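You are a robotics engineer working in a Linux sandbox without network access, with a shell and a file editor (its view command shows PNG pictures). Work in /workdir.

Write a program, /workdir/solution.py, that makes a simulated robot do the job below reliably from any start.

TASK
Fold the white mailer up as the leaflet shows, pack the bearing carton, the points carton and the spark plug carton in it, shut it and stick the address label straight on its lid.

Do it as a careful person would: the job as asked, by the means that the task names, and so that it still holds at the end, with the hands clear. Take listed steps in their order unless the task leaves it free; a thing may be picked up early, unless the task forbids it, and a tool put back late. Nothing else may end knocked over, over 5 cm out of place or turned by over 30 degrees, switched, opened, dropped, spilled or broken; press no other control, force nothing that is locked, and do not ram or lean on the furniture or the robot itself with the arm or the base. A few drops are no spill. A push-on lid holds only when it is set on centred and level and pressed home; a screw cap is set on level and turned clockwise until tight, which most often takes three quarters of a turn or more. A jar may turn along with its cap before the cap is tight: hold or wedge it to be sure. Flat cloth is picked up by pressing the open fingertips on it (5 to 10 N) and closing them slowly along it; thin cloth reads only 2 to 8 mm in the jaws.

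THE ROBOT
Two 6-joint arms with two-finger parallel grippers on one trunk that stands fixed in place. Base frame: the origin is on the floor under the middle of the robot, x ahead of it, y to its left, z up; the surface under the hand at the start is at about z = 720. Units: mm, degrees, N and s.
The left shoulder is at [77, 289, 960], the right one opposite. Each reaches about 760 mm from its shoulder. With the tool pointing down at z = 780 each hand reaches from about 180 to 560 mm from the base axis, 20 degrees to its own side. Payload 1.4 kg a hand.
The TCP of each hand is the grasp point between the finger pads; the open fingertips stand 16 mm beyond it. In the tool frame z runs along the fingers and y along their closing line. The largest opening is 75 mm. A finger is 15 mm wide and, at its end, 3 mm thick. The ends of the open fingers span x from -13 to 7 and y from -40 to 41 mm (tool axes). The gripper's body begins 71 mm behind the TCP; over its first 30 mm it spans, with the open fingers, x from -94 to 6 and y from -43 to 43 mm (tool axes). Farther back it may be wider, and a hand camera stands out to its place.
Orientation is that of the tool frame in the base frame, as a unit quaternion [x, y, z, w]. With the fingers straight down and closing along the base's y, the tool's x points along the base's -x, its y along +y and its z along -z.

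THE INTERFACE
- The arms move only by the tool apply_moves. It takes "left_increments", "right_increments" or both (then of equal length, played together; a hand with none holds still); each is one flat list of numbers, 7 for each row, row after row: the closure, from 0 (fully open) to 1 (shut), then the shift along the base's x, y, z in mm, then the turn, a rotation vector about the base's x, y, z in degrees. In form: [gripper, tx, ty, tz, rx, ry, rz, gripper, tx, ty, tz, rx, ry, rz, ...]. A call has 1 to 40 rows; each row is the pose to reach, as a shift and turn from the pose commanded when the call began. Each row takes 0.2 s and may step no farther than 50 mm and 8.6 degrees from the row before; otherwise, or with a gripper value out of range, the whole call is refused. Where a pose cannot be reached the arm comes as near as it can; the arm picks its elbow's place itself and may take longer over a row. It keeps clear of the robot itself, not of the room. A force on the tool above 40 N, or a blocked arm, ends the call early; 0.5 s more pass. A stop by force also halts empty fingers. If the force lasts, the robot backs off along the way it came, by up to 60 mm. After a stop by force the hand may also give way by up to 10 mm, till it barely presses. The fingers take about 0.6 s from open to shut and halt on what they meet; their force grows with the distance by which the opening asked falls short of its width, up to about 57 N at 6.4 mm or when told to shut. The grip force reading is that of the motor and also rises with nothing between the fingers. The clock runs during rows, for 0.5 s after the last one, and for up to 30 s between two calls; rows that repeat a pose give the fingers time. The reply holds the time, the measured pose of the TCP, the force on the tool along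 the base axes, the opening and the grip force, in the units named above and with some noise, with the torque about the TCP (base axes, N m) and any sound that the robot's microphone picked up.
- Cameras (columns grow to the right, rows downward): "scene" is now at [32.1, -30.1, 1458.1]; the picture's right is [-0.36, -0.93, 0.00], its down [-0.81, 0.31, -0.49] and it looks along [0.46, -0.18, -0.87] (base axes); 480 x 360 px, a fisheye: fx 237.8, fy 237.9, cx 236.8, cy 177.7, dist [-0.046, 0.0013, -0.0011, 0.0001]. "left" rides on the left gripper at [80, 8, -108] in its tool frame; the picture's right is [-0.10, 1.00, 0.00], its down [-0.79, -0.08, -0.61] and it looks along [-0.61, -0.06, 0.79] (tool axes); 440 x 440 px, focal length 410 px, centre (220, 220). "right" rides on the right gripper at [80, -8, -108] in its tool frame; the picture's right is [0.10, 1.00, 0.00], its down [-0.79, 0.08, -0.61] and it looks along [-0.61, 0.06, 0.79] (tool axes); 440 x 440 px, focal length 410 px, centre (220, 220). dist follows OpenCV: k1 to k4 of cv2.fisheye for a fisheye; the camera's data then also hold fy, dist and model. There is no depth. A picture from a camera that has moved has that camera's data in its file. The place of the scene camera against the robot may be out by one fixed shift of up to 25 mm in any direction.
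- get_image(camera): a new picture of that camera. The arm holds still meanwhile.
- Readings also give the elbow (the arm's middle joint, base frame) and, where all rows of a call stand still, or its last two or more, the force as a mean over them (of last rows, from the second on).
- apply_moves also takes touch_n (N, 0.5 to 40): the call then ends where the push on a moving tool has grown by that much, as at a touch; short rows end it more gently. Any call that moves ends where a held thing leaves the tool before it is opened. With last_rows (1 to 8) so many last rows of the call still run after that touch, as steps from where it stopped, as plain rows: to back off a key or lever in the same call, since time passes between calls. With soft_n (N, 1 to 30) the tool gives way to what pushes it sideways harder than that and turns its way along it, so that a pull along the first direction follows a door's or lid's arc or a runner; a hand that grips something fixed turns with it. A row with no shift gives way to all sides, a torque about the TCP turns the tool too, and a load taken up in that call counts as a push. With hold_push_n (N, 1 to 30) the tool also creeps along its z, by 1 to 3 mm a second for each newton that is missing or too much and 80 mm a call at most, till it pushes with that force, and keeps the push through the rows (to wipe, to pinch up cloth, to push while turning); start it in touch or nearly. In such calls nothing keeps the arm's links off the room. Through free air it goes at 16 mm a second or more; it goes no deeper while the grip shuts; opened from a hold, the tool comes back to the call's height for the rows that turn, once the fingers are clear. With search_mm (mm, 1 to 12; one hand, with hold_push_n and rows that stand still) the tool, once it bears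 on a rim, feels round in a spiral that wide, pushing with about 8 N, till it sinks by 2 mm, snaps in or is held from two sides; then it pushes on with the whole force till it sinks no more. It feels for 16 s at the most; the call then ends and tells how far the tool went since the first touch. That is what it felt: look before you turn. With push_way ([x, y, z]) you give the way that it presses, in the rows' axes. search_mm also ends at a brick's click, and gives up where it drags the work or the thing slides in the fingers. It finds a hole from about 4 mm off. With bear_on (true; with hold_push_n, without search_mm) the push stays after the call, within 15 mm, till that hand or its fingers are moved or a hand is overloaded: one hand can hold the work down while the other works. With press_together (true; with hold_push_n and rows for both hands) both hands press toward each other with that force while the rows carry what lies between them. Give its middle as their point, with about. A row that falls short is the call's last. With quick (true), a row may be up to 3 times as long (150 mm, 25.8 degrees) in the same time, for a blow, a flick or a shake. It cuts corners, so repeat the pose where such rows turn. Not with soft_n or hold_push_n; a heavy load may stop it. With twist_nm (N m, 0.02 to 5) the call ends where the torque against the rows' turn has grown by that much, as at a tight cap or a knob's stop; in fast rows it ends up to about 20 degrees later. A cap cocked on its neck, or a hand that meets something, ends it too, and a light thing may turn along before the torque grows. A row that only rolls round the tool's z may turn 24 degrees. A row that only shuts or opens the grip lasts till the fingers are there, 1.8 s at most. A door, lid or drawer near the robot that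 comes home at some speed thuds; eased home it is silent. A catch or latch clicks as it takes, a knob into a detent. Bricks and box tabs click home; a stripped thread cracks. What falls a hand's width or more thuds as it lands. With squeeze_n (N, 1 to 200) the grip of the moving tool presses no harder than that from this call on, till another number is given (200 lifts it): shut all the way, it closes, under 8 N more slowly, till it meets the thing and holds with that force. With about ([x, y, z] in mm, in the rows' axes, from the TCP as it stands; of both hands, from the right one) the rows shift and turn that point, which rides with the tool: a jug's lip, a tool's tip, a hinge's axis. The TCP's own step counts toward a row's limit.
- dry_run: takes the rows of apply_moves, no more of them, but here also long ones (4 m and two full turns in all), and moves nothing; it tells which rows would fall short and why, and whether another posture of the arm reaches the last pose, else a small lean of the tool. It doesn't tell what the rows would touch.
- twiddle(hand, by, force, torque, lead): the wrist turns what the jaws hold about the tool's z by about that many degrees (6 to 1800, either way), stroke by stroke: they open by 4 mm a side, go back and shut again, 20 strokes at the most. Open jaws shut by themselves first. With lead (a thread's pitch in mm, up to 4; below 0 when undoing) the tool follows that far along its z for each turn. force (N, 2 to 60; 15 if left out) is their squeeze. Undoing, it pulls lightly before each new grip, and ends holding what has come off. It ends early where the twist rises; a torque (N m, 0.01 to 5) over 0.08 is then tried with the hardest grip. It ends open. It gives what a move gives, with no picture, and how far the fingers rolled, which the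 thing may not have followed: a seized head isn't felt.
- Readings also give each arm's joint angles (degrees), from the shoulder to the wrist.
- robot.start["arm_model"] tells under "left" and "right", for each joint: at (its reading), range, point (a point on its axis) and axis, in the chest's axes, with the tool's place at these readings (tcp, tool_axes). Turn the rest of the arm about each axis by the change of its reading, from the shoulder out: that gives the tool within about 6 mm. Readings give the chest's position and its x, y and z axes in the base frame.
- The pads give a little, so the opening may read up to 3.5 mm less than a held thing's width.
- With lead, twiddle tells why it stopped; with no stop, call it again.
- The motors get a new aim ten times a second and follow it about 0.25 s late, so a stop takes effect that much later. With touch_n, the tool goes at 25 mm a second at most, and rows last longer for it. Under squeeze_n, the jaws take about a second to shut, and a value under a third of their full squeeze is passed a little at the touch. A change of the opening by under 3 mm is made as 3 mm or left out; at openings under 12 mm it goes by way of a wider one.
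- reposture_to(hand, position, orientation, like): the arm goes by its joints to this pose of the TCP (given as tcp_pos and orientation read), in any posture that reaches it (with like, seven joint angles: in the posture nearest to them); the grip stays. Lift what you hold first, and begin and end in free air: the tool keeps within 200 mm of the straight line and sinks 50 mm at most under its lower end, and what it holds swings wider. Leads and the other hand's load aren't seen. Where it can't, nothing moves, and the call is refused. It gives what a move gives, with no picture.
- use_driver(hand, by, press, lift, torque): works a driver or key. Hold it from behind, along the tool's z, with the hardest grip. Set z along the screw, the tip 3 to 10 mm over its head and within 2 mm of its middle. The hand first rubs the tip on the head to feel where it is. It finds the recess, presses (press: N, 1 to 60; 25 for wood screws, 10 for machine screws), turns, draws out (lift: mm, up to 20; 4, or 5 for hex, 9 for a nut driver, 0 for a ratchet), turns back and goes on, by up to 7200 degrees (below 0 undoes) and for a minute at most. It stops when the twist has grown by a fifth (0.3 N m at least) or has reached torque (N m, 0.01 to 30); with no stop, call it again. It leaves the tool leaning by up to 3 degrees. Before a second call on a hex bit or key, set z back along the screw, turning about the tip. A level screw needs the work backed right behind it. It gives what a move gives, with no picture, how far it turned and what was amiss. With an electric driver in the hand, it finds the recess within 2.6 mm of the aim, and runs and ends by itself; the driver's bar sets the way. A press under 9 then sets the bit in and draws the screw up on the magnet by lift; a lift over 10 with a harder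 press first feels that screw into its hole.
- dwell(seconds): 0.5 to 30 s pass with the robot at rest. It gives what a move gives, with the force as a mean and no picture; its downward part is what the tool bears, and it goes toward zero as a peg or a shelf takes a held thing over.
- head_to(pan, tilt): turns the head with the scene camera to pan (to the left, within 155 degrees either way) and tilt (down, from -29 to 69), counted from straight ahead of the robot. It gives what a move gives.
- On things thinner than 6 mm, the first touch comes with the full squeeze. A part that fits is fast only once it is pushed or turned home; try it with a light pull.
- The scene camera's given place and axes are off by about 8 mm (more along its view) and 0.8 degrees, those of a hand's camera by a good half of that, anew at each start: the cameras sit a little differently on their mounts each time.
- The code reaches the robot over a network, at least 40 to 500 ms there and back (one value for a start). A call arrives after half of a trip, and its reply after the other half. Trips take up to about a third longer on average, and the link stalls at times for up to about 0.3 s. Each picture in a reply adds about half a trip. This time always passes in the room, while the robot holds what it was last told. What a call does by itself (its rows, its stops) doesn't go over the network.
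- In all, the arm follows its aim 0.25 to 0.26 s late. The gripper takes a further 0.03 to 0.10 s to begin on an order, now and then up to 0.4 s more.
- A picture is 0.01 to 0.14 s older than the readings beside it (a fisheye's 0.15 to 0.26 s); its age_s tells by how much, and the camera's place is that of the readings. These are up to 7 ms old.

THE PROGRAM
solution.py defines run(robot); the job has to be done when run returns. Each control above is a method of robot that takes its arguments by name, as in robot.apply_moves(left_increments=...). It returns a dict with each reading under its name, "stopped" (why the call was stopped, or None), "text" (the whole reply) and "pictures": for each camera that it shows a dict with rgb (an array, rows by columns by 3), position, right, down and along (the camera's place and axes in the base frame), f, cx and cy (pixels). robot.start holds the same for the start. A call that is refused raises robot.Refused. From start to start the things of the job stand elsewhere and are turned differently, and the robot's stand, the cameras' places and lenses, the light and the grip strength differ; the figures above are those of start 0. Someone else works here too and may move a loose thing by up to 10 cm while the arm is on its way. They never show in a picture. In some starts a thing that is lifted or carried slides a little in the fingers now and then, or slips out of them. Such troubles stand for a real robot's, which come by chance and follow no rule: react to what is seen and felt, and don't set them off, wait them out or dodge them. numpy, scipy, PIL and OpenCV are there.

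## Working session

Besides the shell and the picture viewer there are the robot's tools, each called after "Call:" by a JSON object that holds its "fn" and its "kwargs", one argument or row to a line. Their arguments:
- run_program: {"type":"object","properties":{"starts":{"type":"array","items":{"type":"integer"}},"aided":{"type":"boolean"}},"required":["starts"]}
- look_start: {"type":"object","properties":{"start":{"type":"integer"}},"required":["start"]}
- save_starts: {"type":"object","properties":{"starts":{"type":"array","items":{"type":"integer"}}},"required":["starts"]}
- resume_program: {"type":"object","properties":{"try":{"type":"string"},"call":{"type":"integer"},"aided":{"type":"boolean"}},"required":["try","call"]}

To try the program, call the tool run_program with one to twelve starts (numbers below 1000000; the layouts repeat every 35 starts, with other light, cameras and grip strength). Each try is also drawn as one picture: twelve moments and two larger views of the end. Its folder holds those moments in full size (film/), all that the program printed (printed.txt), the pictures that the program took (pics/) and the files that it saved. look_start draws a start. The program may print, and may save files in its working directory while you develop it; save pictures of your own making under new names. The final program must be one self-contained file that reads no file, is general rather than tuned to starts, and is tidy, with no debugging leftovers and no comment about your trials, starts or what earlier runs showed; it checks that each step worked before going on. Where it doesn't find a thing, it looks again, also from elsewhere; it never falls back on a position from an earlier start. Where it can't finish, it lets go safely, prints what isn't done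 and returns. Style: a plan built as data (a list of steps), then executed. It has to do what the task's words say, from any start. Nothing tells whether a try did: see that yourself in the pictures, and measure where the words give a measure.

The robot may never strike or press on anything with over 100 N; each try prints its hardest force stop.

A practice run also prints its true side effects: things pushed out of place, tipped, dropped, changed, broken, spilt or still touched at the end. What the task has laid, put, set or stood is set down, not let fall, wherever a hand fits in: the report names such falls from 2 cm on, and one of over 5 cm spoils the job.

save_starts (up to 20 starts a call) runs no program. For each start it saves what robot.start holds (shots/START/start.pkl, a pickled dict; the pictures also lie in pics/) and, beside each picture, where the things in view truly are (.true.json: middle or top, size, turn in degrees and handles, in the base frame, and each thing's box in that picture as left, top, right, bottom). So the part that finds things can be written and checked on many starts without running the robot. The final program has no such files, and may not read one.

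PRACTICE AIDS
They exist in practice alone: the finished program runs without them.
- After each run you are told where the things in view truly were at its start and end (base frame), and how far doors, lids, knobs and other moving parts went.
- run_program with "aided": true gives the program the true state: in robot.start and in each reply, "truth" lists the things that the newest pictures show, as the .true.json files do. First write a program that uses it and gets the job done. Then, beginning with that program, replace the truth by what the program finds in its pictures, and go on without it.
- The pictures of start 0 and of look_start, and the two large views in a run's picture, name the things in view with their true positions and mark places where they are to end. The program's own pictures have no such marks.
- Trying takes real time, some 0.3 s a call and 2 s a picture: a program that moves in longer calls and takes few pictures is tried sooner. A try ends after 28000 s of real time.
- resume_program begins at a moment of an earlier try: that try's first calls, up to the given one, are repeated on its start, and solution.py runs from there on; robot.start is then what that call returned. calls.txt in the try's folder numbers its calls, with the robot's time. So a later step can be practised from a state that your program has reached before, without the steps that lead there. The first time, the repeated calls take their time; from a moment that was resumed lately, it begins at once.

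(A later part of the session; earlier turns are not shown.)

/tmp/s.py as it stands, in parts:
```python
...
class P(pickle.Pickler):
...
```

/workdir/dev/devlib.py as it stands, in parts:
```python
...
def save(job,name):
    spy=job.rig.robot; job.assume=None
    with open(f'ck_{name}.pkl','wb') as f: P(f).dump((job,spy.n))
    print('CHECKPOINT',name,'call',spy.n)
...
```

Call:
{"fn": "run_program", "kwargs": {
  "starts": [1050,1053,1056,1059,1062,1065,1068,1071,1074,1077,1080,1083],
  "aided": false
}}

```text
start 1050: the program ran to its end; ended at 3342 s after 2010 calls; force stops 1, the hardest at 40 N; side effects: none; picture: runs/119_start1050/film.png
truly, at the start (base frame, mm): white mailer middle [450.0, -81.0, 721.0], turned 85.0 degrees; bearing carton middle [496.0, 320.0, 729.0], turned 100.0 degrees; white mailer inside top [446.0, -81.0, 723.0], turned 85.0 degrees; points carton middle [330.0, -422.0, 730.0], turned -4.0 degrees; spark plug carton middle [368.0, 302.0, 732.0], turned -171.0 degrees; address label middle [611.0, -418.0, 795.0], turned -78.0 degrees; white mailer left back ear middle [348.0, -200.0, 721.0], turned to 0.0 degrees (shut 90.0, open 0.0); white mailer left lid wing middle [256.0, -179.0, 721.0], turned to 0.0 degrees (shut 90.0, open 0.0); white mailer left outer wall middle [437.0, -215.0, 721.0], turned to 0.0 degrees (shut 90.0, open 0.0); white mailer back wall middle [358.0, -73.0, 721.0], turned to -0.0 degrees (shut 90.0, open 0.0); white mailer left wall top middle [434.0, -249.0, 721.0], turned to 0.0 degrees (shut 90.0, open 0.0); white mailer left inner wall middle [431.0, -282.0, 721.0], turned to 0.0 degrees (shut 90.0, open 0.0); white mailer lid middle [268.0, -65.0, 721.0], turned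 to -0.0 degrees (shut 90.0, open 0.0); white mailer left front ear middle [528.0, -216.0, 721.0], turned to -0.0 degrees (shut 90.0, open 0.0); white mailer right lid wing middle [277.0, 50.0, 721.0], turned to 0.0 degrees (shut 90.0, open 0.0); white mailer tuck flap middle [181.0, -57.0, 721.0], turned to -0.0 degrees (shut 90.0, open 0.0)
truly, at the end (base frame, mm): address label middle [431.0, -18.0, 782.0], turned -88.0 degrees
truly, parts that move: white mailer left back ear turns from 90 (shut) to 0 (open) degrees: 0 at the start, -27.8 to 160.6 on the way, 89.5 at the end; white mailer left lid wing turns from 90 (shut) to 0 (open) degrees: 0 at the start, -12.5 to 172 on the way, 103.2 at the end; white mailer left outer wall turns from 90 (shut) to 0 (open) degrees: 0 at the start, -0.1 to 90.6 on the way, 89.6 at the end; white mailer back wall turns from 90 (shut) to 0 (open) degrees: -0 at the start, -0.5 to 147.4 on the way, 91 at the end; white mailer left wall top turns from 90 (shut) to 0 (open) degrees: 0 at the start, -0.4 to 92.4 on the way, 87.7 at the end; white mailer left inner wall turns from 90 (shut) to 0 (open) degrees: 0 at the start, 0 to 111.3 on the way, 91.6 at the end; white mailer lid turns from 90 (shut) to 0 (open) degrees: -0 at the start, -16.8 to 91.3 on the way, 91.3 at the end; white mailer left front ear turns from 90 (shut) to 0 (open) degrees: -0 at the start, -70 to 164.7 on the way, 89.5 at the end
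Trouble as I tried to lay the mailer ready: the spark plug carton isn't in the fingers.
Trouble as I tried to lay the mailer ready: the spark plug carton isn't in the fingers.
Trouble as I tried to roll the left wall over: the side wall's tabs don't click.
Trouble as I tried to roll the right wall over: the side wall's tabs don't click.
The mailer is folded, packed, shut and labelled.

start 1053: the program ran to its end; ended at 2835 s after 1710 calls; force stops 1, the hardest at 40 N; side effects: none; picture: runs/119_start1053/film.png
truly, at the start (base frame, mm): white mailer middle [476.0, -25.0, 721.0], turned -7.0 degrees; bearing carton middle [473.0, 319.0, 729.0], turned 12.0 degrees; white mailer inside top [477.0, -21.0, 723.0], turned -7.0 degrees; points carton middle [383.0, -293.0, 730.0], turned 10.0 degrees; spark plug carton middle [315.0, 345.0, 732.0], turned -152.0 degrees; address label middle [550.0, -410.0, 795.0], turned -61.0 degrees; white mailer left front ear middle [339.0, -100.0, 721.0], turned to -0.0 degrees (shut 90.0, open 0.0); white mailer front wall middle [466.0, -116.0, 721.0], turned to 0.0 degrees (shut 90.0, open 0.0); white mailer left outer wall middle [343.0, -9.0, 721.0], turned to 0.0 degrees (shut 90.0, open 0.0); white mailer left wall top middle [310.0, -5.0, 721.0], turned to 0.0 degrees (shut 90.0, open 0.0); white mailer left inner wall middle [277.0, -2.0, 721.0], turned to 0.0 degrees (shut 90.0, open 0.0); white mailer left lid wing middle [384.0, 171.0, 721.0], turned to 0.0 degrees (shut 90.0, open 0.0); white mailer left back ear middle [360.0, 80.0, 721.0], turned to 0.0 degrees (shut 90.0, open 0.0); white mailer right front ear middle [592.0, -130.0, 721.0], turned to -0.0 degrees (shut 90.0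, open 0.0); white mailer lid middle [498.0, 156.0, 721.0], turned to -0.0 degrees (shut 90.0, open 0.0); white mailer back wall middle [487.0, 67.0, 721.0], turned to -0.0 degrees (shut 90.0, open 0.0)
truly, at the end (base frame, mm): address label middle [505.0, -10.0, 782.0], turned -79.0 degrees; label feeder middle [584.0, -392.0, 757.0], turned -61.0 degrees
truly, parts that move: white mailer left front ear turns from 90 (shut) to 0 (open) degrees: -0 at the start, -69.2 to 162.3 on the way, 89.5 at the end; white mailer front wall turns from 90 (shut) to 0 (open) degrees: 0 at the start, 0 to 158.1 on the way, 89.7 at the end; white mailer left outer wall turns from 90 (shut) to 0 (open) degrees: 0 at the start, 0 to 90.6 on the way, 89.6 at the end; white mailer left wall top turns from 90 (shut) to 0 (open) degrees: 0 at the start, -0.3 to 98.3 on the way, 88 at the end; white mailer left inner wall turns from 90 (shut) to 0 (open) degrees: 0 at the start, 0 to 110 on the way, 91.3 at the end; white mailer left lid wing turns from 90 (shut) to 0 (open) degrees: 0 at the start, -13.3 to 172 on the way, 103.2 at the end; white mailer left back ear turns from 90 (shut) to 0 (open) degrees: 0 at the start, -32.3 to 160.7 on the way, 89.5 at the end; white mailer right front ear turns from 90 (shut) to 0 (open) degrees: -0 at the start, -69.2 to 172 on the way, 89.5 at the end
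The mailer is folded, packed, shut and labelled.

start 1056: the program ran to its end; ended at 2633 s after 1587 calls; force stops 0; side effects: none; picture: runs/119_start1056/film.png
truly, at the start (base frame, mm): white mailer middle [374.0, 7.0, 721.0], turned -97.0 degrees; bearing carton middle [482.0, 288.0, 729.0], turned 159.0 degrees; white mailer inside top [378.0, 6.0, 723.0], turned -97.0 degrees; points carton middle [425.0, -264.0, 730.0], turned 171.0 degrees; spark plug carton middle [390.0, 443.0, 732.0], turned -62.0 degrees; address label middle [566.0, -240.0, 795.0], turned -102.0 degrees; white mailer right front ear middle [268.0, -108.0, 721.0], turned to -0.0 degrees (shut 90.0, open 0.0); white mailer right outer wall middle [357.0, -126.0, 721.0], turned to 0.0 degrees (shut 90.0, open 0.0); white mailer right wall top middle [353.0, -160.0, 721.0], turned to 0.0 degrees (shut 90.0, open 0.0); white mailer right inner wall middle [349.0, -193.0, 721.0], turned to 0.0 degrees (shut 90.0, open 0.0); white mailer right back ear middle [448.0, -131.0, 721.0], turned to 0.0 degrees (shut 90.0, open 0.0); white mailer front wall middle [283.0, 18.0, 721.0], turned to 0.0 degrees (shut 90.0, open 0.0); white mailer back wall middle [466.0, -5.0, 721.0], turned to -0.0 degrees (shut 90.0, open 0.0); white mailer right lid wing middle [542.0, -130.0, 721.0], turned to 0.0 degrees (shut 90.0, open 0.0); white mailer lid middle [555.0, -16.0, 721.0], turned to -0.0 degrees (shut 90.0, open 0.0); white mailer left front ear middle [300.0, 144.0, 721.0], turned to -0.0 degrees (shut 90.0, open 0.0)
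truly, at the end (base frame, mm): address label middle [441.0, 28.0, 782.0], turned -89.0 degrees; white mailer left wall top middle [428.0, 144.0, 783.0], turned to 76.4 degrees (shut 90.0, open 0.0); white mailer left front ear middle [394.0, 142.0, 751.0], turned to 89.6 degrees (shut 90.0, open 0.0); white mailer left outer wall middle [428.0, 148.0, 752.0], turned to 89.7 degrees (shut 90.0, open 0.0)
truly, parts that move: white mailer right front ear turns from 90 (shut) to 0 (open) degrees: -0 at the start, -72.3 to 171.1 on the way, 89.6 at the end; white mailer right outer wall turns from 90 (shut) to 0 (open) degrees: 0 at the start, 0 to 90.7 on the way, 89.6 at the end; white mailer right wall top turns from 90 (shut) to 0 (open) degrees: 0 at the start, -1.4 to 91.3 on the way, 87.6 at the end; white mailer right inner wall turns from 90 (shut) to 0 (open) degrees: 0 at the start, 0 to 111.2 on the way, 91.7 at the end; white mailer right back ear turns from 90 (shut) to 0 (open) degrees: 0 at the start, -29.5 to 163.2 on the way, 89.6 at the end; white mailer front wall turns from 90 (shut) to 0 (open) degrees: 0 at the start, 0 to 159.1 on the way, 89.4 at the end; white mailer back wall turns from 90 (shut) to 0 (open) degrees: -0 at the start, -1.2 to 148.4 on the way, 90.8 at the end; white mailer right lid wing turns from 90 (shut) to 0 (open) degrees: 0 at the start, 0 to 172 on the way, 103.2 at the end
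Trouble as I tried to lift the front wall's edge: the edge slipped from the finger.
The mailer is folded, packed, shut and labelled.

start 1059: the program ran to its end; ended at 2901 s after 1502 calls; force stops 0; side effects: none; picture: runs/119_start1059/film.png
truly, at the start (base frame, mm): white mailer middle [410.0, 53.0, 721.0], turned -112.0 degrees; bearing carton middle [385.0, 300.0, 729.0], turned -161.0 degrees; white mailer inside top [413.0, 52.0, 723.0], turned -112.0 degrees; points carton middle [421.0, -348.0, 730.0], turned -92.0 degrees; spark plug carton middle [511.0, 472.0, 732.0], turned 60.0 degrees; white mailer right wall top middle [347.0, -102.0, 721.0], turned to 0.0 degrees (shut 90.0, open 0.0); white mailer right inner wall middle [334.0, -133.0, 721.0], turned to 0.0 degrees (shut 90.0, open 0.0); white mailer right outer wall middle [359.0, -71.0, 721.0], turned to 0.0 degrees (shut 90.0, open 0.0); white mailer left front ear middle [373.0, 205.0, 721.0], turned to -0.0 degrees (shut 90.0, open 0.0); white mailer right front ear middle [278.0, -31.0, 721.0], turned to -0.0 degrees (shut 90.0, open 0.0); white mailer front wall middle [325.0, 88.0, 721.0], turned to 0.0 degrees (shut 90.0, open 0.0); white mailer left outer wall middle [460.0, 177.0, 721.0], turned to 0.0 degrees (shut 90.0, open 0.0); white mailer left wall top middle [473.0, 209.0, 721.0], turned to 0.0 degrees (shut 90.0, open 0.0); white mailer right back ear middle [446.0, -99.0, 721.0], turned to 0.0 degrees (shut 90.0, open 0.0); white mailer left inner wall middle [485.0, 240.0, 721.0], turned to 0.0 degrees (shut 90.0, open 0.0); white mailer left back ear middle [542.0, 137.0, 721.0], turned to 0.0 degrees (shut 90.0, open 0.0)
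truly, at the end (base frame, mm): address label middle [429.0, -15.0, 782.0], turned -90.0 degrees; label feeder middle [577.0, -312.0, 757.0], turned -96.0 degrees
truly, parts that move: white mailer right wall top turns from 90 (shut) to 0 (open) degrees: 0 at the start, -0.4 to 81.3 on the way, 79.7 at the end; white mailer right inner wall turns from 90 (shut) to 0 (open) degrees: 0 at the start, 0 to 111.2 on the way, 99.6 at the end; white mailer right outer wall turns from 90 (shut) to 0 (open) degrees: 0 at the start, -0.1 to 90.7 on the way, 89.6 at the end; white mailer left front ear turns from 90 (shut) to 0 (open) degrees: -0 at the start, -69.9 to 164.5 on the way, 89.6 at the end; white mailer right front ear turns from 90 (shut) to 0 (open) degrees: -0 at the start, -69.9 to 168.5 on the way, 89.6 at the end; white mailer front wall turns from 90 (shut) to 0 (open) degrees: 0 at the start, 0 to 158.3 on the way, 89.4 at the end; white mailer left outer wall turns from 90 (shut) to 0 (open) degrees: 0 at the start, 0 to 90.6 on the way, 89.6 at the end; white mailer left wall top turns from 90 (shut) to 0 (open) degrees: 0 at the start, -0.3 to 98.4 on the way, 88 at the end
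The mailer is folded, packed, shut and labelled.

start 1062: the program ran to its end; ended at 3084 s after 1726 calls; force stops 0; side effects: none; picture: runs/119_start1062/film.png
truly, at the start (base frame, mm): white mailer middle [473.0, -91.0, 721.0], turned 2.0 degrees; bearing carton middle [568.0, 318.0, 729.0], turned -37.0 degrees; white mailer inside top [473.0, -87.0, 723.0], turned 2.0 degrees; points carton middle [318.0, -317.0, 730.0], turned -130.0 degrees; spark plug carton middle [324.0, 230.0, 732.0], turned 87.0 degrees; address label middle [517.0, -296.0, 795.0], turned -76.0 degrees; white mailer left lid wing middle [351.0, 87.0, 721.0], turned to 0.0 degrees (shut 90.0, open 0.0); white mailer tuck flap middle [462.0, 178.0, 721.0], turned to -0.0 degrees (shut 90.0, open 0.0); white mailer left front ear middle [350.0, -187.0, 721.0], turned to -0.0 degrees (shut 90.0, open 0.0); white mailer lid middle [466.0, 91.0, 721.0], turned to -0.0 degrees (shut 90.0, open 0.0); white mailer left outer wall middle [339.0, -97.0, 721.0], turned to 0.0 degrees (shut 90.0, open 0.0); white mailer left wall top middle [306.0, -98.0, 721.0], turned to 0.0 degrees (shut 90.0, open 0.0); white mailer left inner wall middle [272.0, -100.0, 721.0], turned to 0.0 degrees (shut 90.0, open 0.0); white mailer left back ear middle [342.0, -6.0, 721.0], turned to 0.0 degrees (shut 90.0, open 0.0); white mailer front wall middle [477.0, -183.0, 721.0], turned to 0.0 degrees (shut 90.0, open 0.0); white mailer back wall middle [469.0, 1.0, 721.0], turned to -0.0 degrees (shut 90.0, open 0.0)
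truly, at the end (base frame, mm): address label middle [457.0, -12.0, 782.0], turned -88.0 degrees; label feeder middle [554.0, -287.0, 757.0], turned -76.0 degrees
truly, parts that move: white mailer left lid wing turns from 90 (shut) to 0 (open) degrees: 0 at the start, -11.6 to 172 on the way, 103 at the end; white mailer tuck flap turns from 90 (shut) to 0 (open) degrees: -0 at the start, -0 to 115.5 on the way, 88 at the end; white mailer left front ear turns from 90 (shut) to 0 (open) degrees: -0 at the start, -69.7 to 162.8 on the way, 89.5 at the end; white mailer lid turns from 90 (shut) to 0 (open) degrees: -0 at the start, -17 to 91.5 on the way, 91.5 at the end; white mailer left outer wall turns from 90 (shut) to 0 (open) degrees: 0 at the start, 0 to 90.6 on the way, 89.5 at the end; white mailer left wall top turns from 90 (shut) to 0 (open) degrees: 0 at the start, -0.2 to 98 on the way, 89.3 at the end; white mailer left inner wall turns from 90 (shut) to 0 (open) degrees: 0 at the start, 0 to 110 on the way, 90 at the end; white mailer left back ear turns from 90 (shut) to 0 (open) degrees: 0 at the start, -40.8 to 159.5 on the way, 89.5 at the end
Trouble as I tried to pack the points carton: the points carton isn't in the fingers.
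The mailer is folded, packed, shut and labelled.

start 1065: the program ran to its end; ended at 3005 s after 1699 calls; force stops 1, the hardest at 40 N; side effects: none; picture: runs/119_start1065/film.png
truly, at the start (base frame, mm): white mailer middle [412.0, 12.0, 721.0], turned -93.0 degrees; bearing carton middle [687.0, 134.0, 729.0], turned 5.0 degrees; white mailer inside top [416.0, 12.0, 723.0], turned -93.0 degrees; points carton middle [349.0, -274.0, 730.0], turned 176.0 degrees; spark plug carton middle [585.0, 192.0, 732.0], turned 161.0 degrees; address label middle [531.0, -385.0, 795.0], turned -126.0 degrees; white mailer left inner wall middle [423.0, 213.0, 721.0], turned to 0.0 degrees (shut 90.0, open 0.0); label feeder middle [561.0, -408.0, 757.0], turned -126.0 degrees; white mailer left wall top middle [422.0, 179.0, 721.0], turned to 0.0 degrees (shut 90.0, open 0.0); white mailer left front ear middle [329.0, 144.0, 721.0], turned to -0.0 degrees (shut 90.0, open 0.0); white mailer right inner wall middle [401.0, -189.0, 721.0], turned to 0.0 degrees (shut 90.0, open 0.0); white mailer left outer wall middle [420.0, 146.0, 721.0], turned to 0.0 degrees (shut 90.0, open 0.0); white mailer right wall top middle [403.0, -156.0, 721.0], turned to 0.0 degrees (shut 90.0, open 0.0)
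truly, at the end (base frame, mm): address label middle [446.0, -20.0, 782.0], turned -86.0 degrees; label feeder middle [561.0, -408.0, 757.0], turned -126.0 degrees
truly, parts that move: white mailer left inner wall turns from 90 (shut) to 0 (open) degrees: 0 at the start, 0 to 110.7 on the way, 94 at the end; white mailer left wall top turns from 90 (shut) to 0 (open) degrees: 0 at the start, -0.2 to 98.7 on the way, 85.3 at the end; white mailer left front ear turns from 90 (shut) to 0 (open) degrees: -0 at the start, -74.5 to 162.5 on the way, 89.5 at the end; white mailer right inner wall turns from 90 (shut) to 0 (open) degrees: 0 at the start, 0 to 111 on the way, 94.2 at the end; white mailer left outer wall turns from 90 (shut) to 0 (open) degrees: 0 at the start, -0.1 to 90.6 on the way, 89.6 at the end; white mailer right wall top turns from 90 (shut) to 0 (open) degrees: 0 at the start, -0.2 to 87.2 on the way, 85.1 at the end; white mailer front wall turns from 90 (shut) to 0 (open) degrees: 0 at the start, 0 to 159.8 on the way, 89.4 at the end; white mailer left back ear turns from 90 (shut) to 0 (open) degrees: 0 at the start, -30.8 to 164.4 on the way, 89.5 at the end
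Trouble as I tried to lift the front wall's edge: the edge slipped from the finger.
Trouble as I tried to lift the front wall's edge: the edge slipped from the finger.
The mailer is folded, packed, shut and labelled.

start 1068: the program ran to its end; ended at 2637 s after 1575 calls; force stops 0; side effects: none; picture: runs/119_start1068/film.png
truly, at the start (base frame, mm): white mailer middle [434.0, 30.0, 721.0], turned -88.0 degrees; bearing carton middle [612.0, 225.0, 729.0], turned 66.0 degrees; white mailer inside top [438.0, 31.0, 723.0], turned -88.0 degrees; points carton middle [446.0, -271.0, 730.0], turned -70.0 degrees; spark plug carton middle [565.0, 333.0, 732.0], turned -166.0 degrees; white mailer right front ear middle [347.0, -100.0, 721.0], turned to -0.0 degrees (shut 90.0, open 0.0); white mailer right inner wall middle [440.0, -171.0, 721.0], turned to 0.0 degrees (shut 90.0, open 0.0); white mailer right wall top middle [439.0, -137.0, 721.0], turned to 0.0 degrees (shut 90.0, open 0.0); white mailer right outer wall middle [438.0, -104.0, 721.0], turned to 0.0 degrees (shut 90.0, open 0.0); white mailer right back ear middle [529.0, -94.0, 721.0], turned to 0.0 degrees (shut 90.0, open 0.0); white mailer front wall middle [342.0, 28.0, 721.0], turned to 0.0 degrees (shut 90.0, open 0.0); white mailer back wall middle [526.0, 33.0, 721.0], turned to -0.0 degrees (shut 90.0, open 0.0); white mailer right lid wing middle [621.0, -79.0, 721.0], turned to 0.0 degrees (shut 90.0, open 0.0); label feeder middle [634.0, -310.0, 757.0], turned -72.0 degrees; white mailer left inner wall middle [428.0, 231.0, 721.0], turned to 0.0 degrees (shut 90.0, open 0.0); white mailer left front ear middle [339.0, 155.0, 721.0], turned to -0.0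 degrees (shut 90.0, open 0.0)
truly, at the end (base frame, mm): address label middle [447.0, -1.0, 782.0], turned -89.0 degrees
truly, parts that move: white mailer right front ear turns from 90 (shut) to 0 (open) degrees: -0 at the start, -71.4 to 168 on the way, 89.6 at the end; white mailer right inner wall turns from 90 (shut) to 0 (open) degrees: 0 at the start, 0 to 116.1 on the way, 100.7 at the end; white mailer right wall top turns from 90 (shut) to 0 (open) degrees: 0 at the start, -0.4 to 80.3 on the way, 78.5 at the end; white mailer right outer wall turns from 90 (shut) to 0 (open) degrees: 0 at the start, 0 to 90.8 on the way, 89.7 at the end; white mailer right back ear turns from 90 (shut) to 0 (open) degrees: 0 at the start, -31.2 to 171.8 on the way, 89.6 at the end; white mailer front wall turns from 90 (shut) to 0 (open) degrees: 0 at the start, 0 to 158.8 on the way, 89.4 at the end; white mailer back wall turns from 90 (shut) to 0 (open) degrees: -0 at the start, -0.9 to 148.8 on the way, 90.7 at the end; white mailer right lid wing turns from 90 (shut) to 0 (open) degrees: 0 at the start, -0.1 to 172 on the way, 103 at the end
The mailer is folded, packed, shut and labelled.

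start 1071: the program ran to its end; ended at 2828 s after 1723 calls; force stops 0; side effects: none; picture: runs/119_start1071/film.png
truly, at the start (base frame, mm): white mailer middle [426.0, 30.0, 721.0], turned -81.0 degrees; bearing carton middle [583.0, 246.0, 729.0], turned -21.0 degrees; white mailer inside top [429.0, 30.0, 723.0], turned -81.0 degrees; points carton middle [482.0, -301.0, 730.0], turned -98.0 degrees; spark plug carton middle [401.0, 323.0, 732.0], turned 136.0 degrees; address label middle [558.0, -283.0, 795.0], turned -92.0 degrees; white mailer right front ear middle [355.0, -110.0, 721.0], turned to -0.0 degrees (shut 90.0, open 0.0); white mailer left outer wall middle [405.0, 162.0, 721.0], turned to 0.0 degrees (shut 90.0, open 0.0); white mailer left front ear middle [316.0, 142.0, 721.0], turned to -0.0 degrees (shut 90.0, open 0.0); white mailer left wall top middle [400.0, 196.0, 721.0], turned to 0.0 degrees (shut 90.0, open 0.0); white mailer left inner wall middle [395.0, 229.0, 721.0], turned to 0.0 degrees (shut 90.0, open 0.0); white mailer front wall middle [335.0, 16.0, 721.0], turned to 0.0 degrees (shut 90.0, open 0.0); white mailer right outer wall middle [446.0, -103.0, 721.0], turned to 0.0 degrees (shut 90.0, open 0.0); white mailer left back ear middle [496.0, 169.0, 721.0], turned to 0.0 degrees (shut 90.0, open 0.0); white mailer right wall top middle [451.0, -136.0, 721.0], turned to 0.0 degrees (shut 90.0, open 0.0); white mailer right inner wall middle [456.0, -169.0, 721.0], turned to 0.0 degrees (shut 90.0, open 0.0)
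truly, at the end (base frame, mm): address label middle [440.0, -12.0, 782.0], turned -88.0 degrees
truly, parts that move: white mailer right front ear turns from 90 (shut) to 0 (open) degrees: -0 at the start, -71 to 169.4 on the way, 89.6 at the end; white mailer left outer wall turns from 90 (shut) to 0 (open) degrees: 0 at the start, 0 to 90.7 on the way, 89.6 at the end; white mailer left front ear turns from 90 (shut) to 0 (open) degrees: -0 at the start, -71 to 165.6 on the way, 89.6 at the end; white mailer left wall top turns from 90 (shut) to 0 (open) degrees: 0 at the start, -0.3 to 98.7 on the way, 80.7 at the end; white mailer left inner wall turns from 90 (shut) to 0 (open) degrees: 0 at the start, -0.1 to 110.9 on the way, 98.6 at the end; white mailer front wall turns from 90 (shut) to 0 (open) degrees: 0 at the start, 0 to 158.7 on the way, 89.4 at the end; white mailer right outer wall turns from 90 (shut) to 0 (open) degrees: 0 at the start, -0.1 to 90.7 on the way, 89.6 at the end; white mailer left back ear turns from 90 (shut) to 0 (open) degrees: 0 at the start, -36.6 to 162.9 on the way, 89.6 at the end
Trouble as I tried to pack the spark plug carton: the spark plug carton isn't in the fingers.
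The mailer is folded, packed, shut and labelled.

start 1074: the program ran to its end; ended at 3750 s after 2035 calls; force stops 0; side effects: none; picture: runs/119_start1074/film.png
truly, at the start (base frame, mm): white mailer middle [489.0, 101.0, 721.0], turned 168.0 degrees; bearing carton middle [308.0, 253.0, 729.0], turned -18.0 degrees; white mailer inside top [488.0, 97.0, 723.0], turned 168.0 degrees; points carton middle [296.0, -258.0, 730.0], turned -133.0 degrees; spark plug carton middle [305.0, 411.0, 732.0], turned -93.0 degrees; address label middle [490.0, -304.0, 795.0], turned -72.0 degrees; white mailer right lid wing middle [339.0, -54.0, 721.0], turned to 0.0 degrees (shut 90.0, open 0.0); white mailer right back ear middle [346.0, 39.0, 721.0], turned to 0.0 degrees (shut 90.0, open 0.0); white mailer right front ear middle [383.0, 216.0, 721.0], turned to -0.0 degrees (shut 90.0, open 0.0); white mailer right wall top middle [325.0, 136.0, 721.0], turned to 0.0 degrees (shut 90.0, open 0.0); white mailer right inner wall middle [292.0, 143.0, 721.0], turned to 0.0 degrees (shut 90.0, open 0.0); white mailer right outer wall middle [358.0, 129.0, 721.0], turned to 0.0 degrees (shut 90.0, open 0.0); white mailer lid middle [451.0, -77.0, 721.0], turned to -0.0 degrees (shut 90.0, open 0.0); white mailer tuck flap middle [433.0, -162.0, 721.0], turned to -0.0 degrees (shut 90.0, open 0.0); white mailer back wall middle [470.0, 11.0, 721.0], turned to -0.0 degrees (shut 90.0, open 0.0); white mailer front wall middle [508.0, 191.0, 721.0], turned to 0.0 degrees (shut 90.0, open 0.0)
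truly, at the end (base frame, mm): address label middle [443.0, 5.0, 782.0], turned -90.0 degrees; label feeder middle [526.0, -292.0, 757.0], turned -72.0 degrees
truly, parts that move: white mailer right lid wing turns from 90 (shut) to 0 (open) degrees: 0 at the start, 0 to 172 on the way, 98.5 at the end; white mailer right back ear turns from 90 (shut) to 0 (open) degrees: 0 at the start, -28.2 to 166.3 on the way, 89.5 at the end; white mailer right front ear turns from 90 (shut) to 0 (open) degrees: -0 at the start, -71.4 to 166 on the way, 89.5 at the end; white mailer right wall top turns from 90 (shut) to 0 (open) degrees: 0 at the start, -0.3 to 98.9 on the way, 85.8 at the end; white mailer right inner wall turns from 90 (shut) to 0 (open) degrees: 0 at the start, -0.1 to 110.9 on the way, 93.6 at the end; white mailer right outer wall turns from 90 (shut) to 0 (open) degrees: 0 at the start, -0.1 to 90.7 on the way, 89.6 at the end; white mailer lid turns from 90 (shut) to 0 (open) degrees: -0 at the start, -32.3 to 91.4 on the way, 91.4 at the end; white mailer tuck flap turns from 90 (shut) to 0 (open) degrees: -0 at the start, -0 to 115.5 on the way, 88.2 at the end
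Trouble as I tried to roll the left wall over: the side wall's tabs don't click.
Trouble as I tried to roll the right wall over: the side wall's tabs don't click.
Trouble as I tried to shut the lid: it isn't seen to be done.
The mailer is folded, packed, shut and labelled.

start 1077: the program ran to its end; ended at 2903 s after 1718 calls; force stops 0; side effects: none; picture: runs/119_start1077/film.png
truly, at the start (base frame, mm): white mailer middle [459.0, 107.0, 721.0], turned -164.0 degrees; bearing carton middle [529.0, 338.0, 729.0], turned -27.0 degrees; white mailer inside top [460.0, 103.0, 723.0], turned -164.0 degrees; points carton middle [340.0, -329.0, 730.0], turned -49.0 degrees; spark plug carton middle [720.0, 284.0, 732.0], turned 49.0 degrees; address label middle [447.0, -333.0, 795.0], turned -115.0 degrees; white mailer front wall middle [434.0, 196.0, 721.0], turned to 0.0 degrees (shut 90.0, open 0.0); white mailer right front ear middle [312.0, 160.0, 721.0], turned to -0.0 degrees (shut 90.0, open 0.0); white mailer right lid wing middle [399.0, -101.0, 721.0], turned to 0.0 degrees (shut 90.0, open 0.0); white mailer right back ear middle [361.0, -15.0, 721.0], turned to 0.0 degrees (shut 90.0, open 0.0); white mailer right outer wall middle [330.0, 71.0, 721.0], turned to -0.0 degrees (shut 90.0, open 0.0); white mailer right wall top middle [297.0, 62.0, 721.0], turned to -0.0 degrees (shut 90.0, open 0.0); white mailer left front ear middle [557.0, 229.0, 721.0], turned to -0.0 degrees (shut 90.0, open 0.0); white mailer right inner wall middle [265.0, 53.0, 721.0], turned to -0.0 degrees (shut 90.0, open 0.0); white mailer lid middle [509.0, -68.0, 721.0], turned to -0.0 degrees (shut 90.0, open 0.0); white mailer left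 outer wall middle [588.0, 144.0, 721.0], turned to 0.0 degrees (shut 90.0, open 0.0)
truly, at the end (base frame, mm): address label middle [441.0, -22.0, 782.0], turned -88.0 degrees; label feeder middle [482.0, -349.0, 757.0], turned -115.0 degrees
truly, parts that move: white mailer front wall turns from 90 (shut) to 0 (open) degrees: 0 at the start, 0 to 157.8 on the way, 89.4 at the end; white mailer right front ear turns from 90 (shut) to 0 (open) degrees: -0 at the start, -68.2 to 167.7 on the way, 89.6 at the end; white mailer right lid wing turns from 90 (shut) to 0 (open) degrees: 0 at the start, -0.2 to 172 on the way, 103.2 at the end; white mailer right back ear turns from 90 (shut) to 0 (open) degrees: 0 at the start, -27.8 to 166.5 on the way, 89.6 at the end; white mailer right outer wall turns from 90 (shut) to 0 (open) degrees: -0 at the start, -0 to 90.7 on the way, 89.7 at the end; white mailer right wall top turns from 90 (shut) to 0 (open) degrees: -0 at the start, -0.3 to 80.6 on the way, 78.4 at the end; white mailer left front ear turns from 90 (shut) to 0 (open) degrees: -0 at the start, -68.2 to 162.1 on the way, 89.6 at the end; white mailer right inner wall turns from 90 (shut) to 0 (open) degrees: -0 at the start, -0 to 117.7 on the way, 100.7 at the end
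Trouble as I tried to pack the spark plug carton: the spark plug carton isn't where it was.
The mailer is folded, packed, shut and labelled.

start 1080: the program ran to its end; ended at 2598 s after 1553 calls; force stops 0; side effects: none; picture: runs/119_start1080/film.png
truly, at the start (base frame, mm): white mailer middle [392.0, -21.0, 721.0], turned -117.0 degrees; bearing carton middle [399.0, 387.0, 729.0], turned 108.0 degrees; white mailer inside top [395.0, -23.0, 723.0], turned -117.0 degrees; points carton middle [357.0, -433.0, 730.0], turned -108.0 degrees; spark plug carton middle [271.0, 161.0, 732.0], turned -115.0 degrees; address label middle [513.0, -354.0, 795.0], turned -115.0 degrees; white mailer right wall top middle [317.0, -171.0, 721.0], turned to 0.0 degrees (shut 90.0, open 0.0); white mailer right outer wall middle [332.0, -141.0, 721.0], turned to 0.0 degrees (shut 90.0, open 0.0); white mailer right inner wall middle [302.0, -201.0, 721.0], turned to 0.0 degrees (shut 90.0, open 0.0); white mailer right back ear middle [416.0, -175.0, 721.0], turned to 0.0 degrees (shut 90.0, open 0.0); white mailer right front ear middle [254.0, -94.0, 721.0], turned to -0.0 degrees (shut 90.0, open 0.0); white mailer right lid wing middle [505.0, -205.0, 721.0], turned to 0.0 degrees (shut 90.0, open 0.0); white mailer back wall middle [474.0, -62.0, 721.0], turned to -0.0 degrees (shut 90.0, open 0.0); white mailer front wall middle [310.0, 20.0, 721.0], turned to 0.0 degrees (shut 90.0, open 0.0); white mailer left front ear middle [367.0, 134.0, 721.0], turned to -0.0 degrees (shut 90.0, open 0.0); white mailer lid middle [555.0, -102.0, 721.0], turned to -0.0 degrees (shut 90.0, open 0.0)
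truly, at the end (base frame, mm): address label middle [437.0, -14.0, 782.0], turned -91.0 degrees; label feeder middle [548.0, -370.0, 757.0], turned -115.0 degrees
truly, parts that move: white mailer right wall top turns from 90 (shut) to 0 (open) degrees: 0 at the start, -0.2 to 82.7 on the way, 79.2 at the end; white mailer right outer wall turns from 90 (shut) to 0 (open) degrees: 0 at the start, -0.1 to 90.7 on the way, 89.6 at the end; white mailer right inner wall turns from 90 (shut) to 0 (open) degrees: 0 at the start, 0 to 111.3 on the way, 100 at the end; white mailer right back ear turns from 90 (shut) to 0 (open) degrees: 0 at the start, -29 to 166.2 on the way, 89.6 at the end; white mailer right front ear turns from 90 (shut) to 0 (open) degrees: -0 at the start, -71.1 to 168.1 on the way, 89.6 at the end; white mailer right lid wing turns from 90 (shut) to 0 (open) degrees: 0 at the start, 0 to 172 on the way, 103 at the end; white mailer back wall turns from 90 (shut) to 0 (open) degrees: -0 at the start, -1.1 to 148.3 on the way, 90.9 at the end; white mailer front wall turns from 90 (shut) to 0 (open) degrees: 0 at the start, 0 to 158.7 on the way, 89.4 at the end
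The mailer is folded, packed, shut and labelled.

start 1083: the program ran to its end; ended at 3040 s after 1790 calls; force stops 0; side effects: none; picture: runs/119_start1083/film.png
truly, at the start (base frame, mm): white mailer middle [416.0, 17.0, 721.0], turned -1.0 degrees; bearing carton middle [358.0, 518.0, 729.0], turned 149.0 degrees; white mailer inside top [416.0, 21.0, 723.0], turned -1.0 degrees; points carton middle [255.0, -196.0, 730.0], turned -106.0 degrees; spark plug carton middle [433.0, 393.0, 732.0], turned -76.0 degrees; address label middle [568.0, -190.0, 795.0], turned -60.0 degrees; white mailer left front ear middle [287.0, -71.0, 721.0], turned to -0.0 degrees (shut 90.0, open 0.0); white mailer front wall middle [414.0, -75.0, 721.0], turned to 0.0 degrees (shut 90.0, open 0.0); white mailer left outer wall middle [282.0, 20.0, 721.0], turned to -0.0 degrees (shut 90.0, open 0.0); white mailer left wall top middle [248.0, 20.0, 721.0], turned to 0.0 degrees (shut 90.0, open 0.0); white mailer left inner wall middle [215.0, 21.0, 721.0], turned to 0.0 degrees (shut 90.0, open 0.0); white mailer left back ear middle [290.0, 110.0, 721.0], turned to 0.0 degrees (shut 90.0, open 0.0); white mailer left lid wing middle [305.0, 203.0, 721.0], turned to 0.0 degrees (shut 90.0, open 0.0); white mailer back wall middle [417.0, 109.0, 721.0], turned to -0.0 degrees (shut 90.0, open 0.0); white mailer right front ear middle [541.0, -76.0, 721.0], turned to -0.0 degrees (shut 90.0, open 0.0); white mailer lid middle [419.0, 199.0, 721.0], turned to -0.0 degrees (shut 90.0, open 0.0)
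truly, at the end (base frame, mm): address label middle [451.0, 82.0, 782.0], turned -89.0 degrees; white mailer left front ear middle [408.0, 199.0, 751.0], turned to 89.5 degrees (shut 90.0, open 0.0); white mailer left wall top middle [442.0, 200.0, 783.0], turned to 88.0 degrees (shut 90.0, open 0.0); white mailer left outer wall middle [442.0, 203.0, 752.0], turned to 89.6 degrees (shut 90.0, open 0.0); white mailer left inner wall middle [443.0, 196.0, 753.0], turned to 91.3 degrees (shut 90.0, open 0.0); white mailer left lid wing middle [443.0, 186.0, 758.0], turned to 103.2 degrees (shut 90.0, open 0.0)
truly, parts that move: white mailer left front ear turns from 90 (shut) to 0 (open) degrees: -0 at the start, -70 to 164.5 on the way, 89.5 at the end; white mailer front wall turns from 90 (shut) to 0 (open) degrees: 0 at the start, 0 to 158.4 on the way, 89.4 at the end; white mailer left outer wall turns from 90 (shut) to 0 (open) degrees: -0 at the start, -0 to 90.6 on the way, 89.6 at the end; white mailer left wall top turns from 90 (shut) to 0 (open) degrees: 0 at the start, -0.1 to 98.1 on the way, 88 at the end; white mailer left inner wall turns from 90 (shut) to 0 (open) degrees: 0 at the start, 0 to 110.6 on the way, 91.3 at the end; white mailer left back ear turns from 90 (shut) to 0 (open) degrees: 0 at the start, -31.6 to 160.9 on the way, 89.5 at the end; white mailer left lid wing turns from 90 (shut) to 0 (open) degrees: 0 at the start, -13.4 to 172 on the way, 103.2 at the end; white mailer back wall turns from 90 (shut) to 0 (open) degrees: -0 at the start, -1.4 to 148.9 on the way, 91 at the end
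Trouble as I tried to lay the mailer ready: the points carton isn't in the fingers.
Trouble as I tried to pack the bearing carton: the bearing carton isn't in the fingers.
The mailer is folded, packed, shut and labelled.
```

```bash
cd /workdir; python3 - <<'E'
from PIL import Image, ImageDraw
import glob, numpy as np
S=Image.new('RGB',(1600,1200)); P=S.copy()
for i,d in enumerate(sorted(glob.glob('runs/119_*'))):
    fs=sorted(glob.glob(d+'/pics/*scene.png'),key=lambda f:int(f.split('/')[-1].split('_')[0]))
    def tile(f):
        im=Image.open(f).convert('RGB').crop((160,105,300,245)).resize((400,400),Image.LANCZOS); ImageDraw.Draw(im).text((3,3),f[5:],fill='yellow'); return im
    S.paste(tile(fs[-1]),(400*(i%4),400*(i//4)))
    # the last picture in which the three colours still show in the middle
    best=None
    for f in fs[::-1][:40]:
        a=np.asarray(Image.open(f).convert('RGB').crop((185,150,270,215)),float); r,g,b=a[...,0],a[...,1],a[...,2]
        if ((r>1.7*g)&(r>1.5*b)&(g<1.15*b)).sum()>25 and ((g>1.7*b)&(g>0.75*r)).sum()>12: best=f; break
    P.paste(tile(best or fs[-1]),(400*(i%4),400*(i//4)))
S.save('v/a.png'); P.save('v/b.png')
E
```

```text
(no output)
```

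View /workdir/v/b.png

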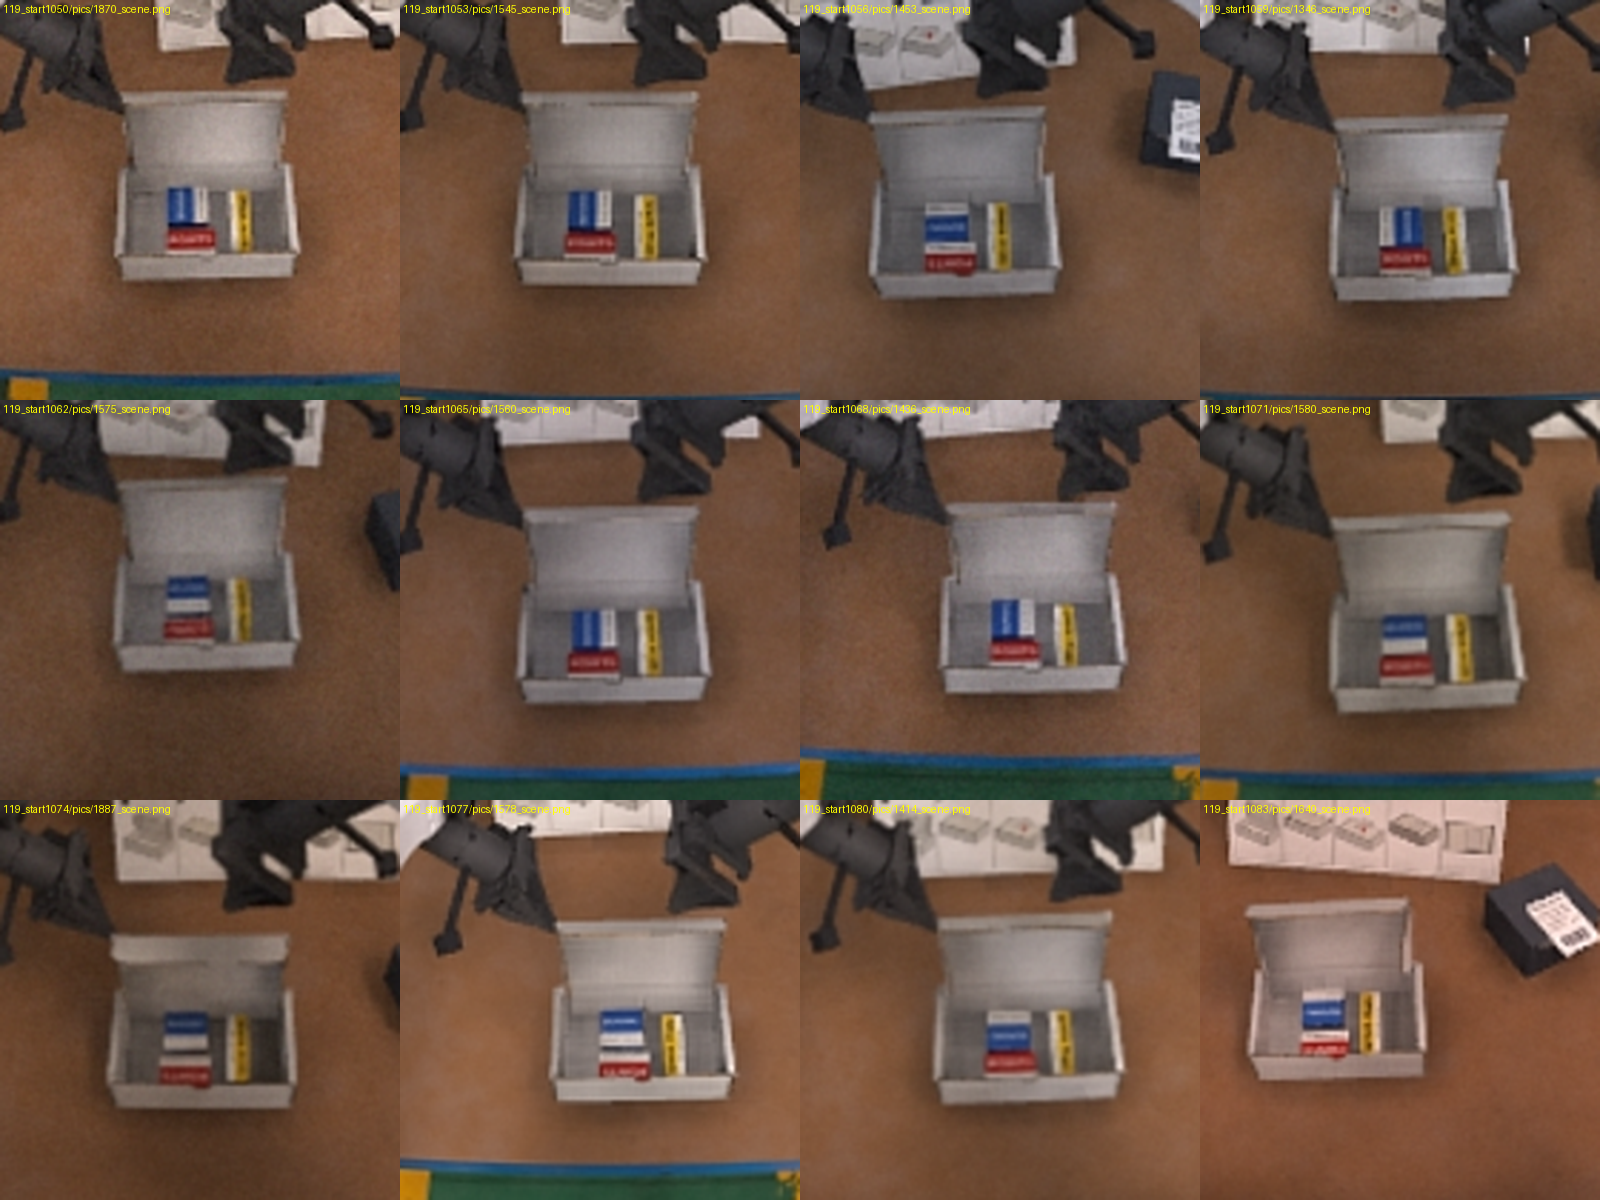

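View /workdir/v/a.png

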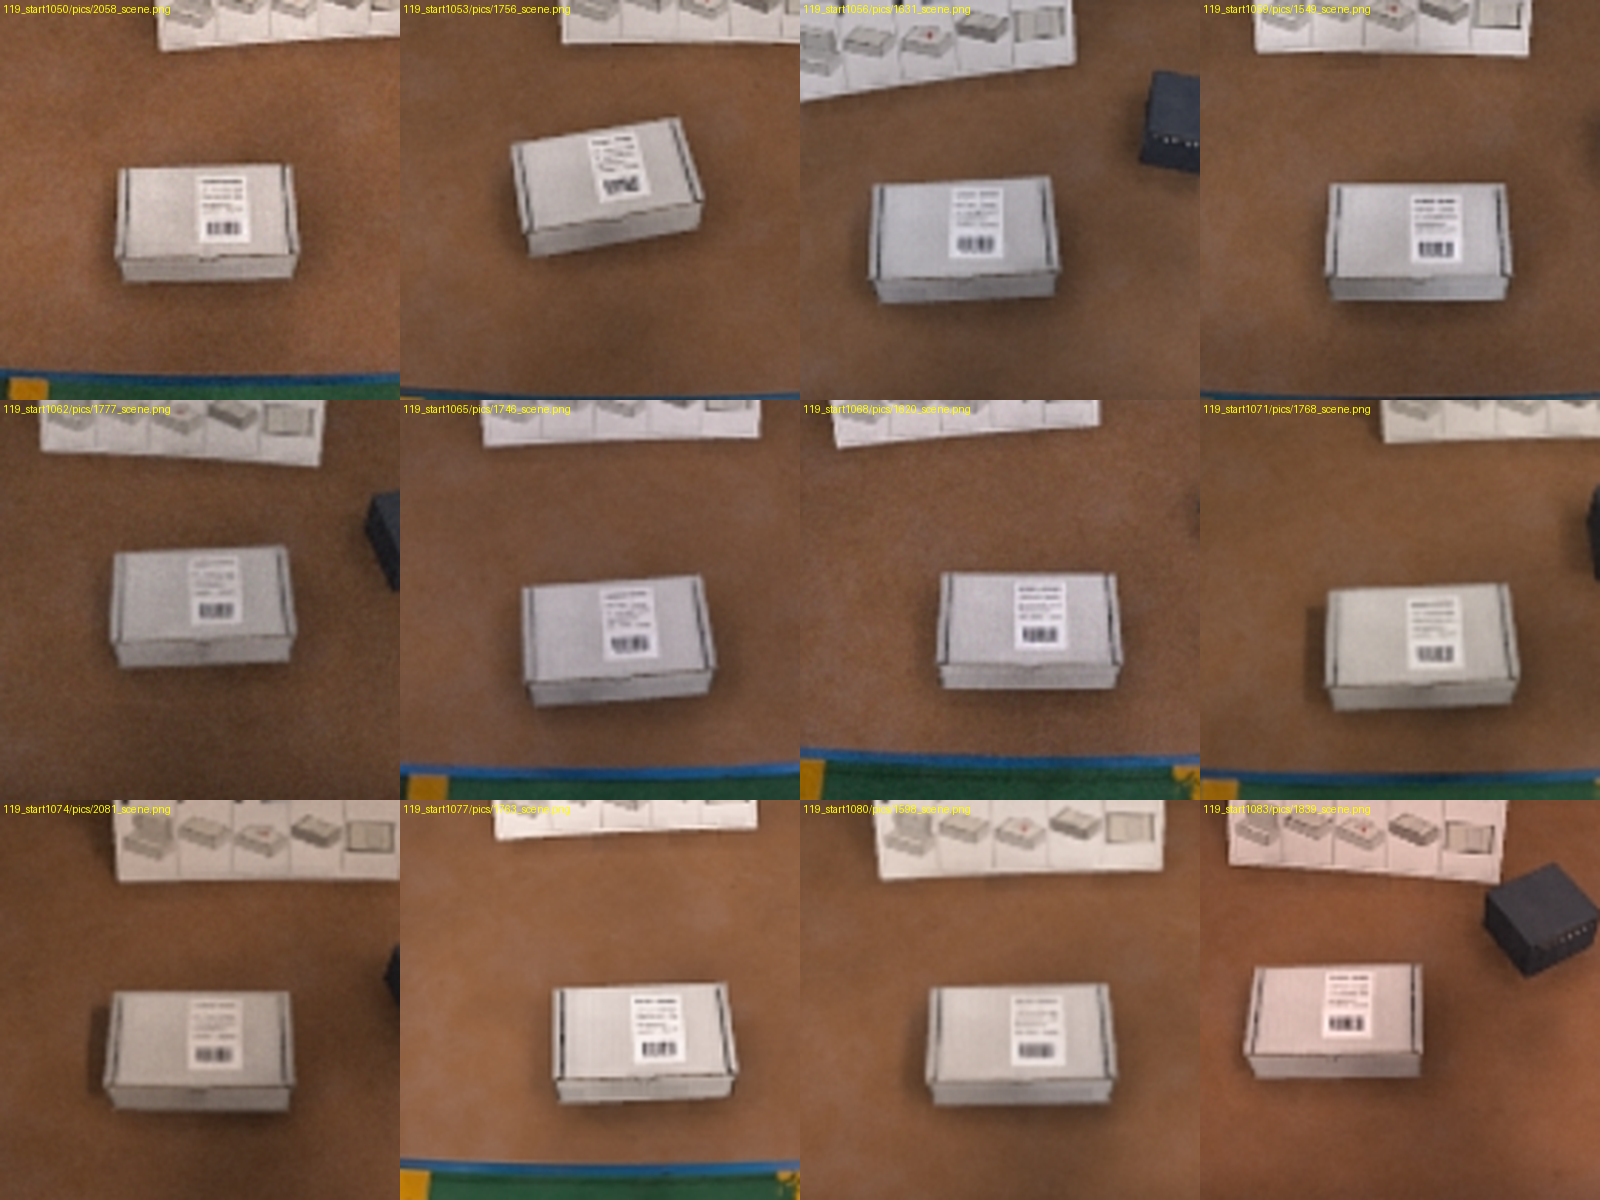

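```bash
cd /workdir && md5sum solution.py runs/119_start*/solution.py && python -m py_compile solution.py && echo compiled && ls runs/119_start1050 && tail -n 25 runs/119_start1050/printed.txt
```

```text
b466535ce422c4e4327200db9f771cc7  solution.py
b466535ce422c4e4327200db9f771cc7  runs/119_start1050/solution.py
b466535ce422c4e4327200db9f771cc7  runs/119_start1053/solution.py
b466535ce422c4e4327200db9f771cc7  runs/119_start1056/solution.py
b466535ce422c4e4327200db9f771cc7  runs/119_start1059/solution.py
b466535ce422c4e4327200db9f771cc7  runs/119_start1062/solution.py
b466535ce422c4e4327200db9f771cc7  runs/119_start1065/solution.py
b466535ce422c4e4327200db9f771cc7  runs/119_start1068/solution.py
b466535ce422c4e4327200db9f771cc7  runs/119_start1071/solution.py
b466535ce422c4e4327200db9f771cc7  runs/119_start1074/solution.py
b466535ce422c4e4327200db9f771cc7  runs/119_start1077/solution.py
b466535ce422c4e4327200db9f771cc7  runs/119_start1080/solution.py
b466535ce422c4e4327200db9f771cc7  runs/119_start1083/solution.py
compiled
calls.txt
film
film.png
pics
printed.txt
solution.py
Trouble as I tried to lay the mailer ready: the spark plug carton isn't in the fingers.
Trouble as I tried to lay the mailer ready: the spark plug carton isn't in the fingers.
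Trouble as I tried to roll the left wall over: the side wall's tabs don't click.
Trouble as I tried to roll the right wall over: the side wall's tabs don't click.
The mailer is folded, packed, shut and labelled.
```

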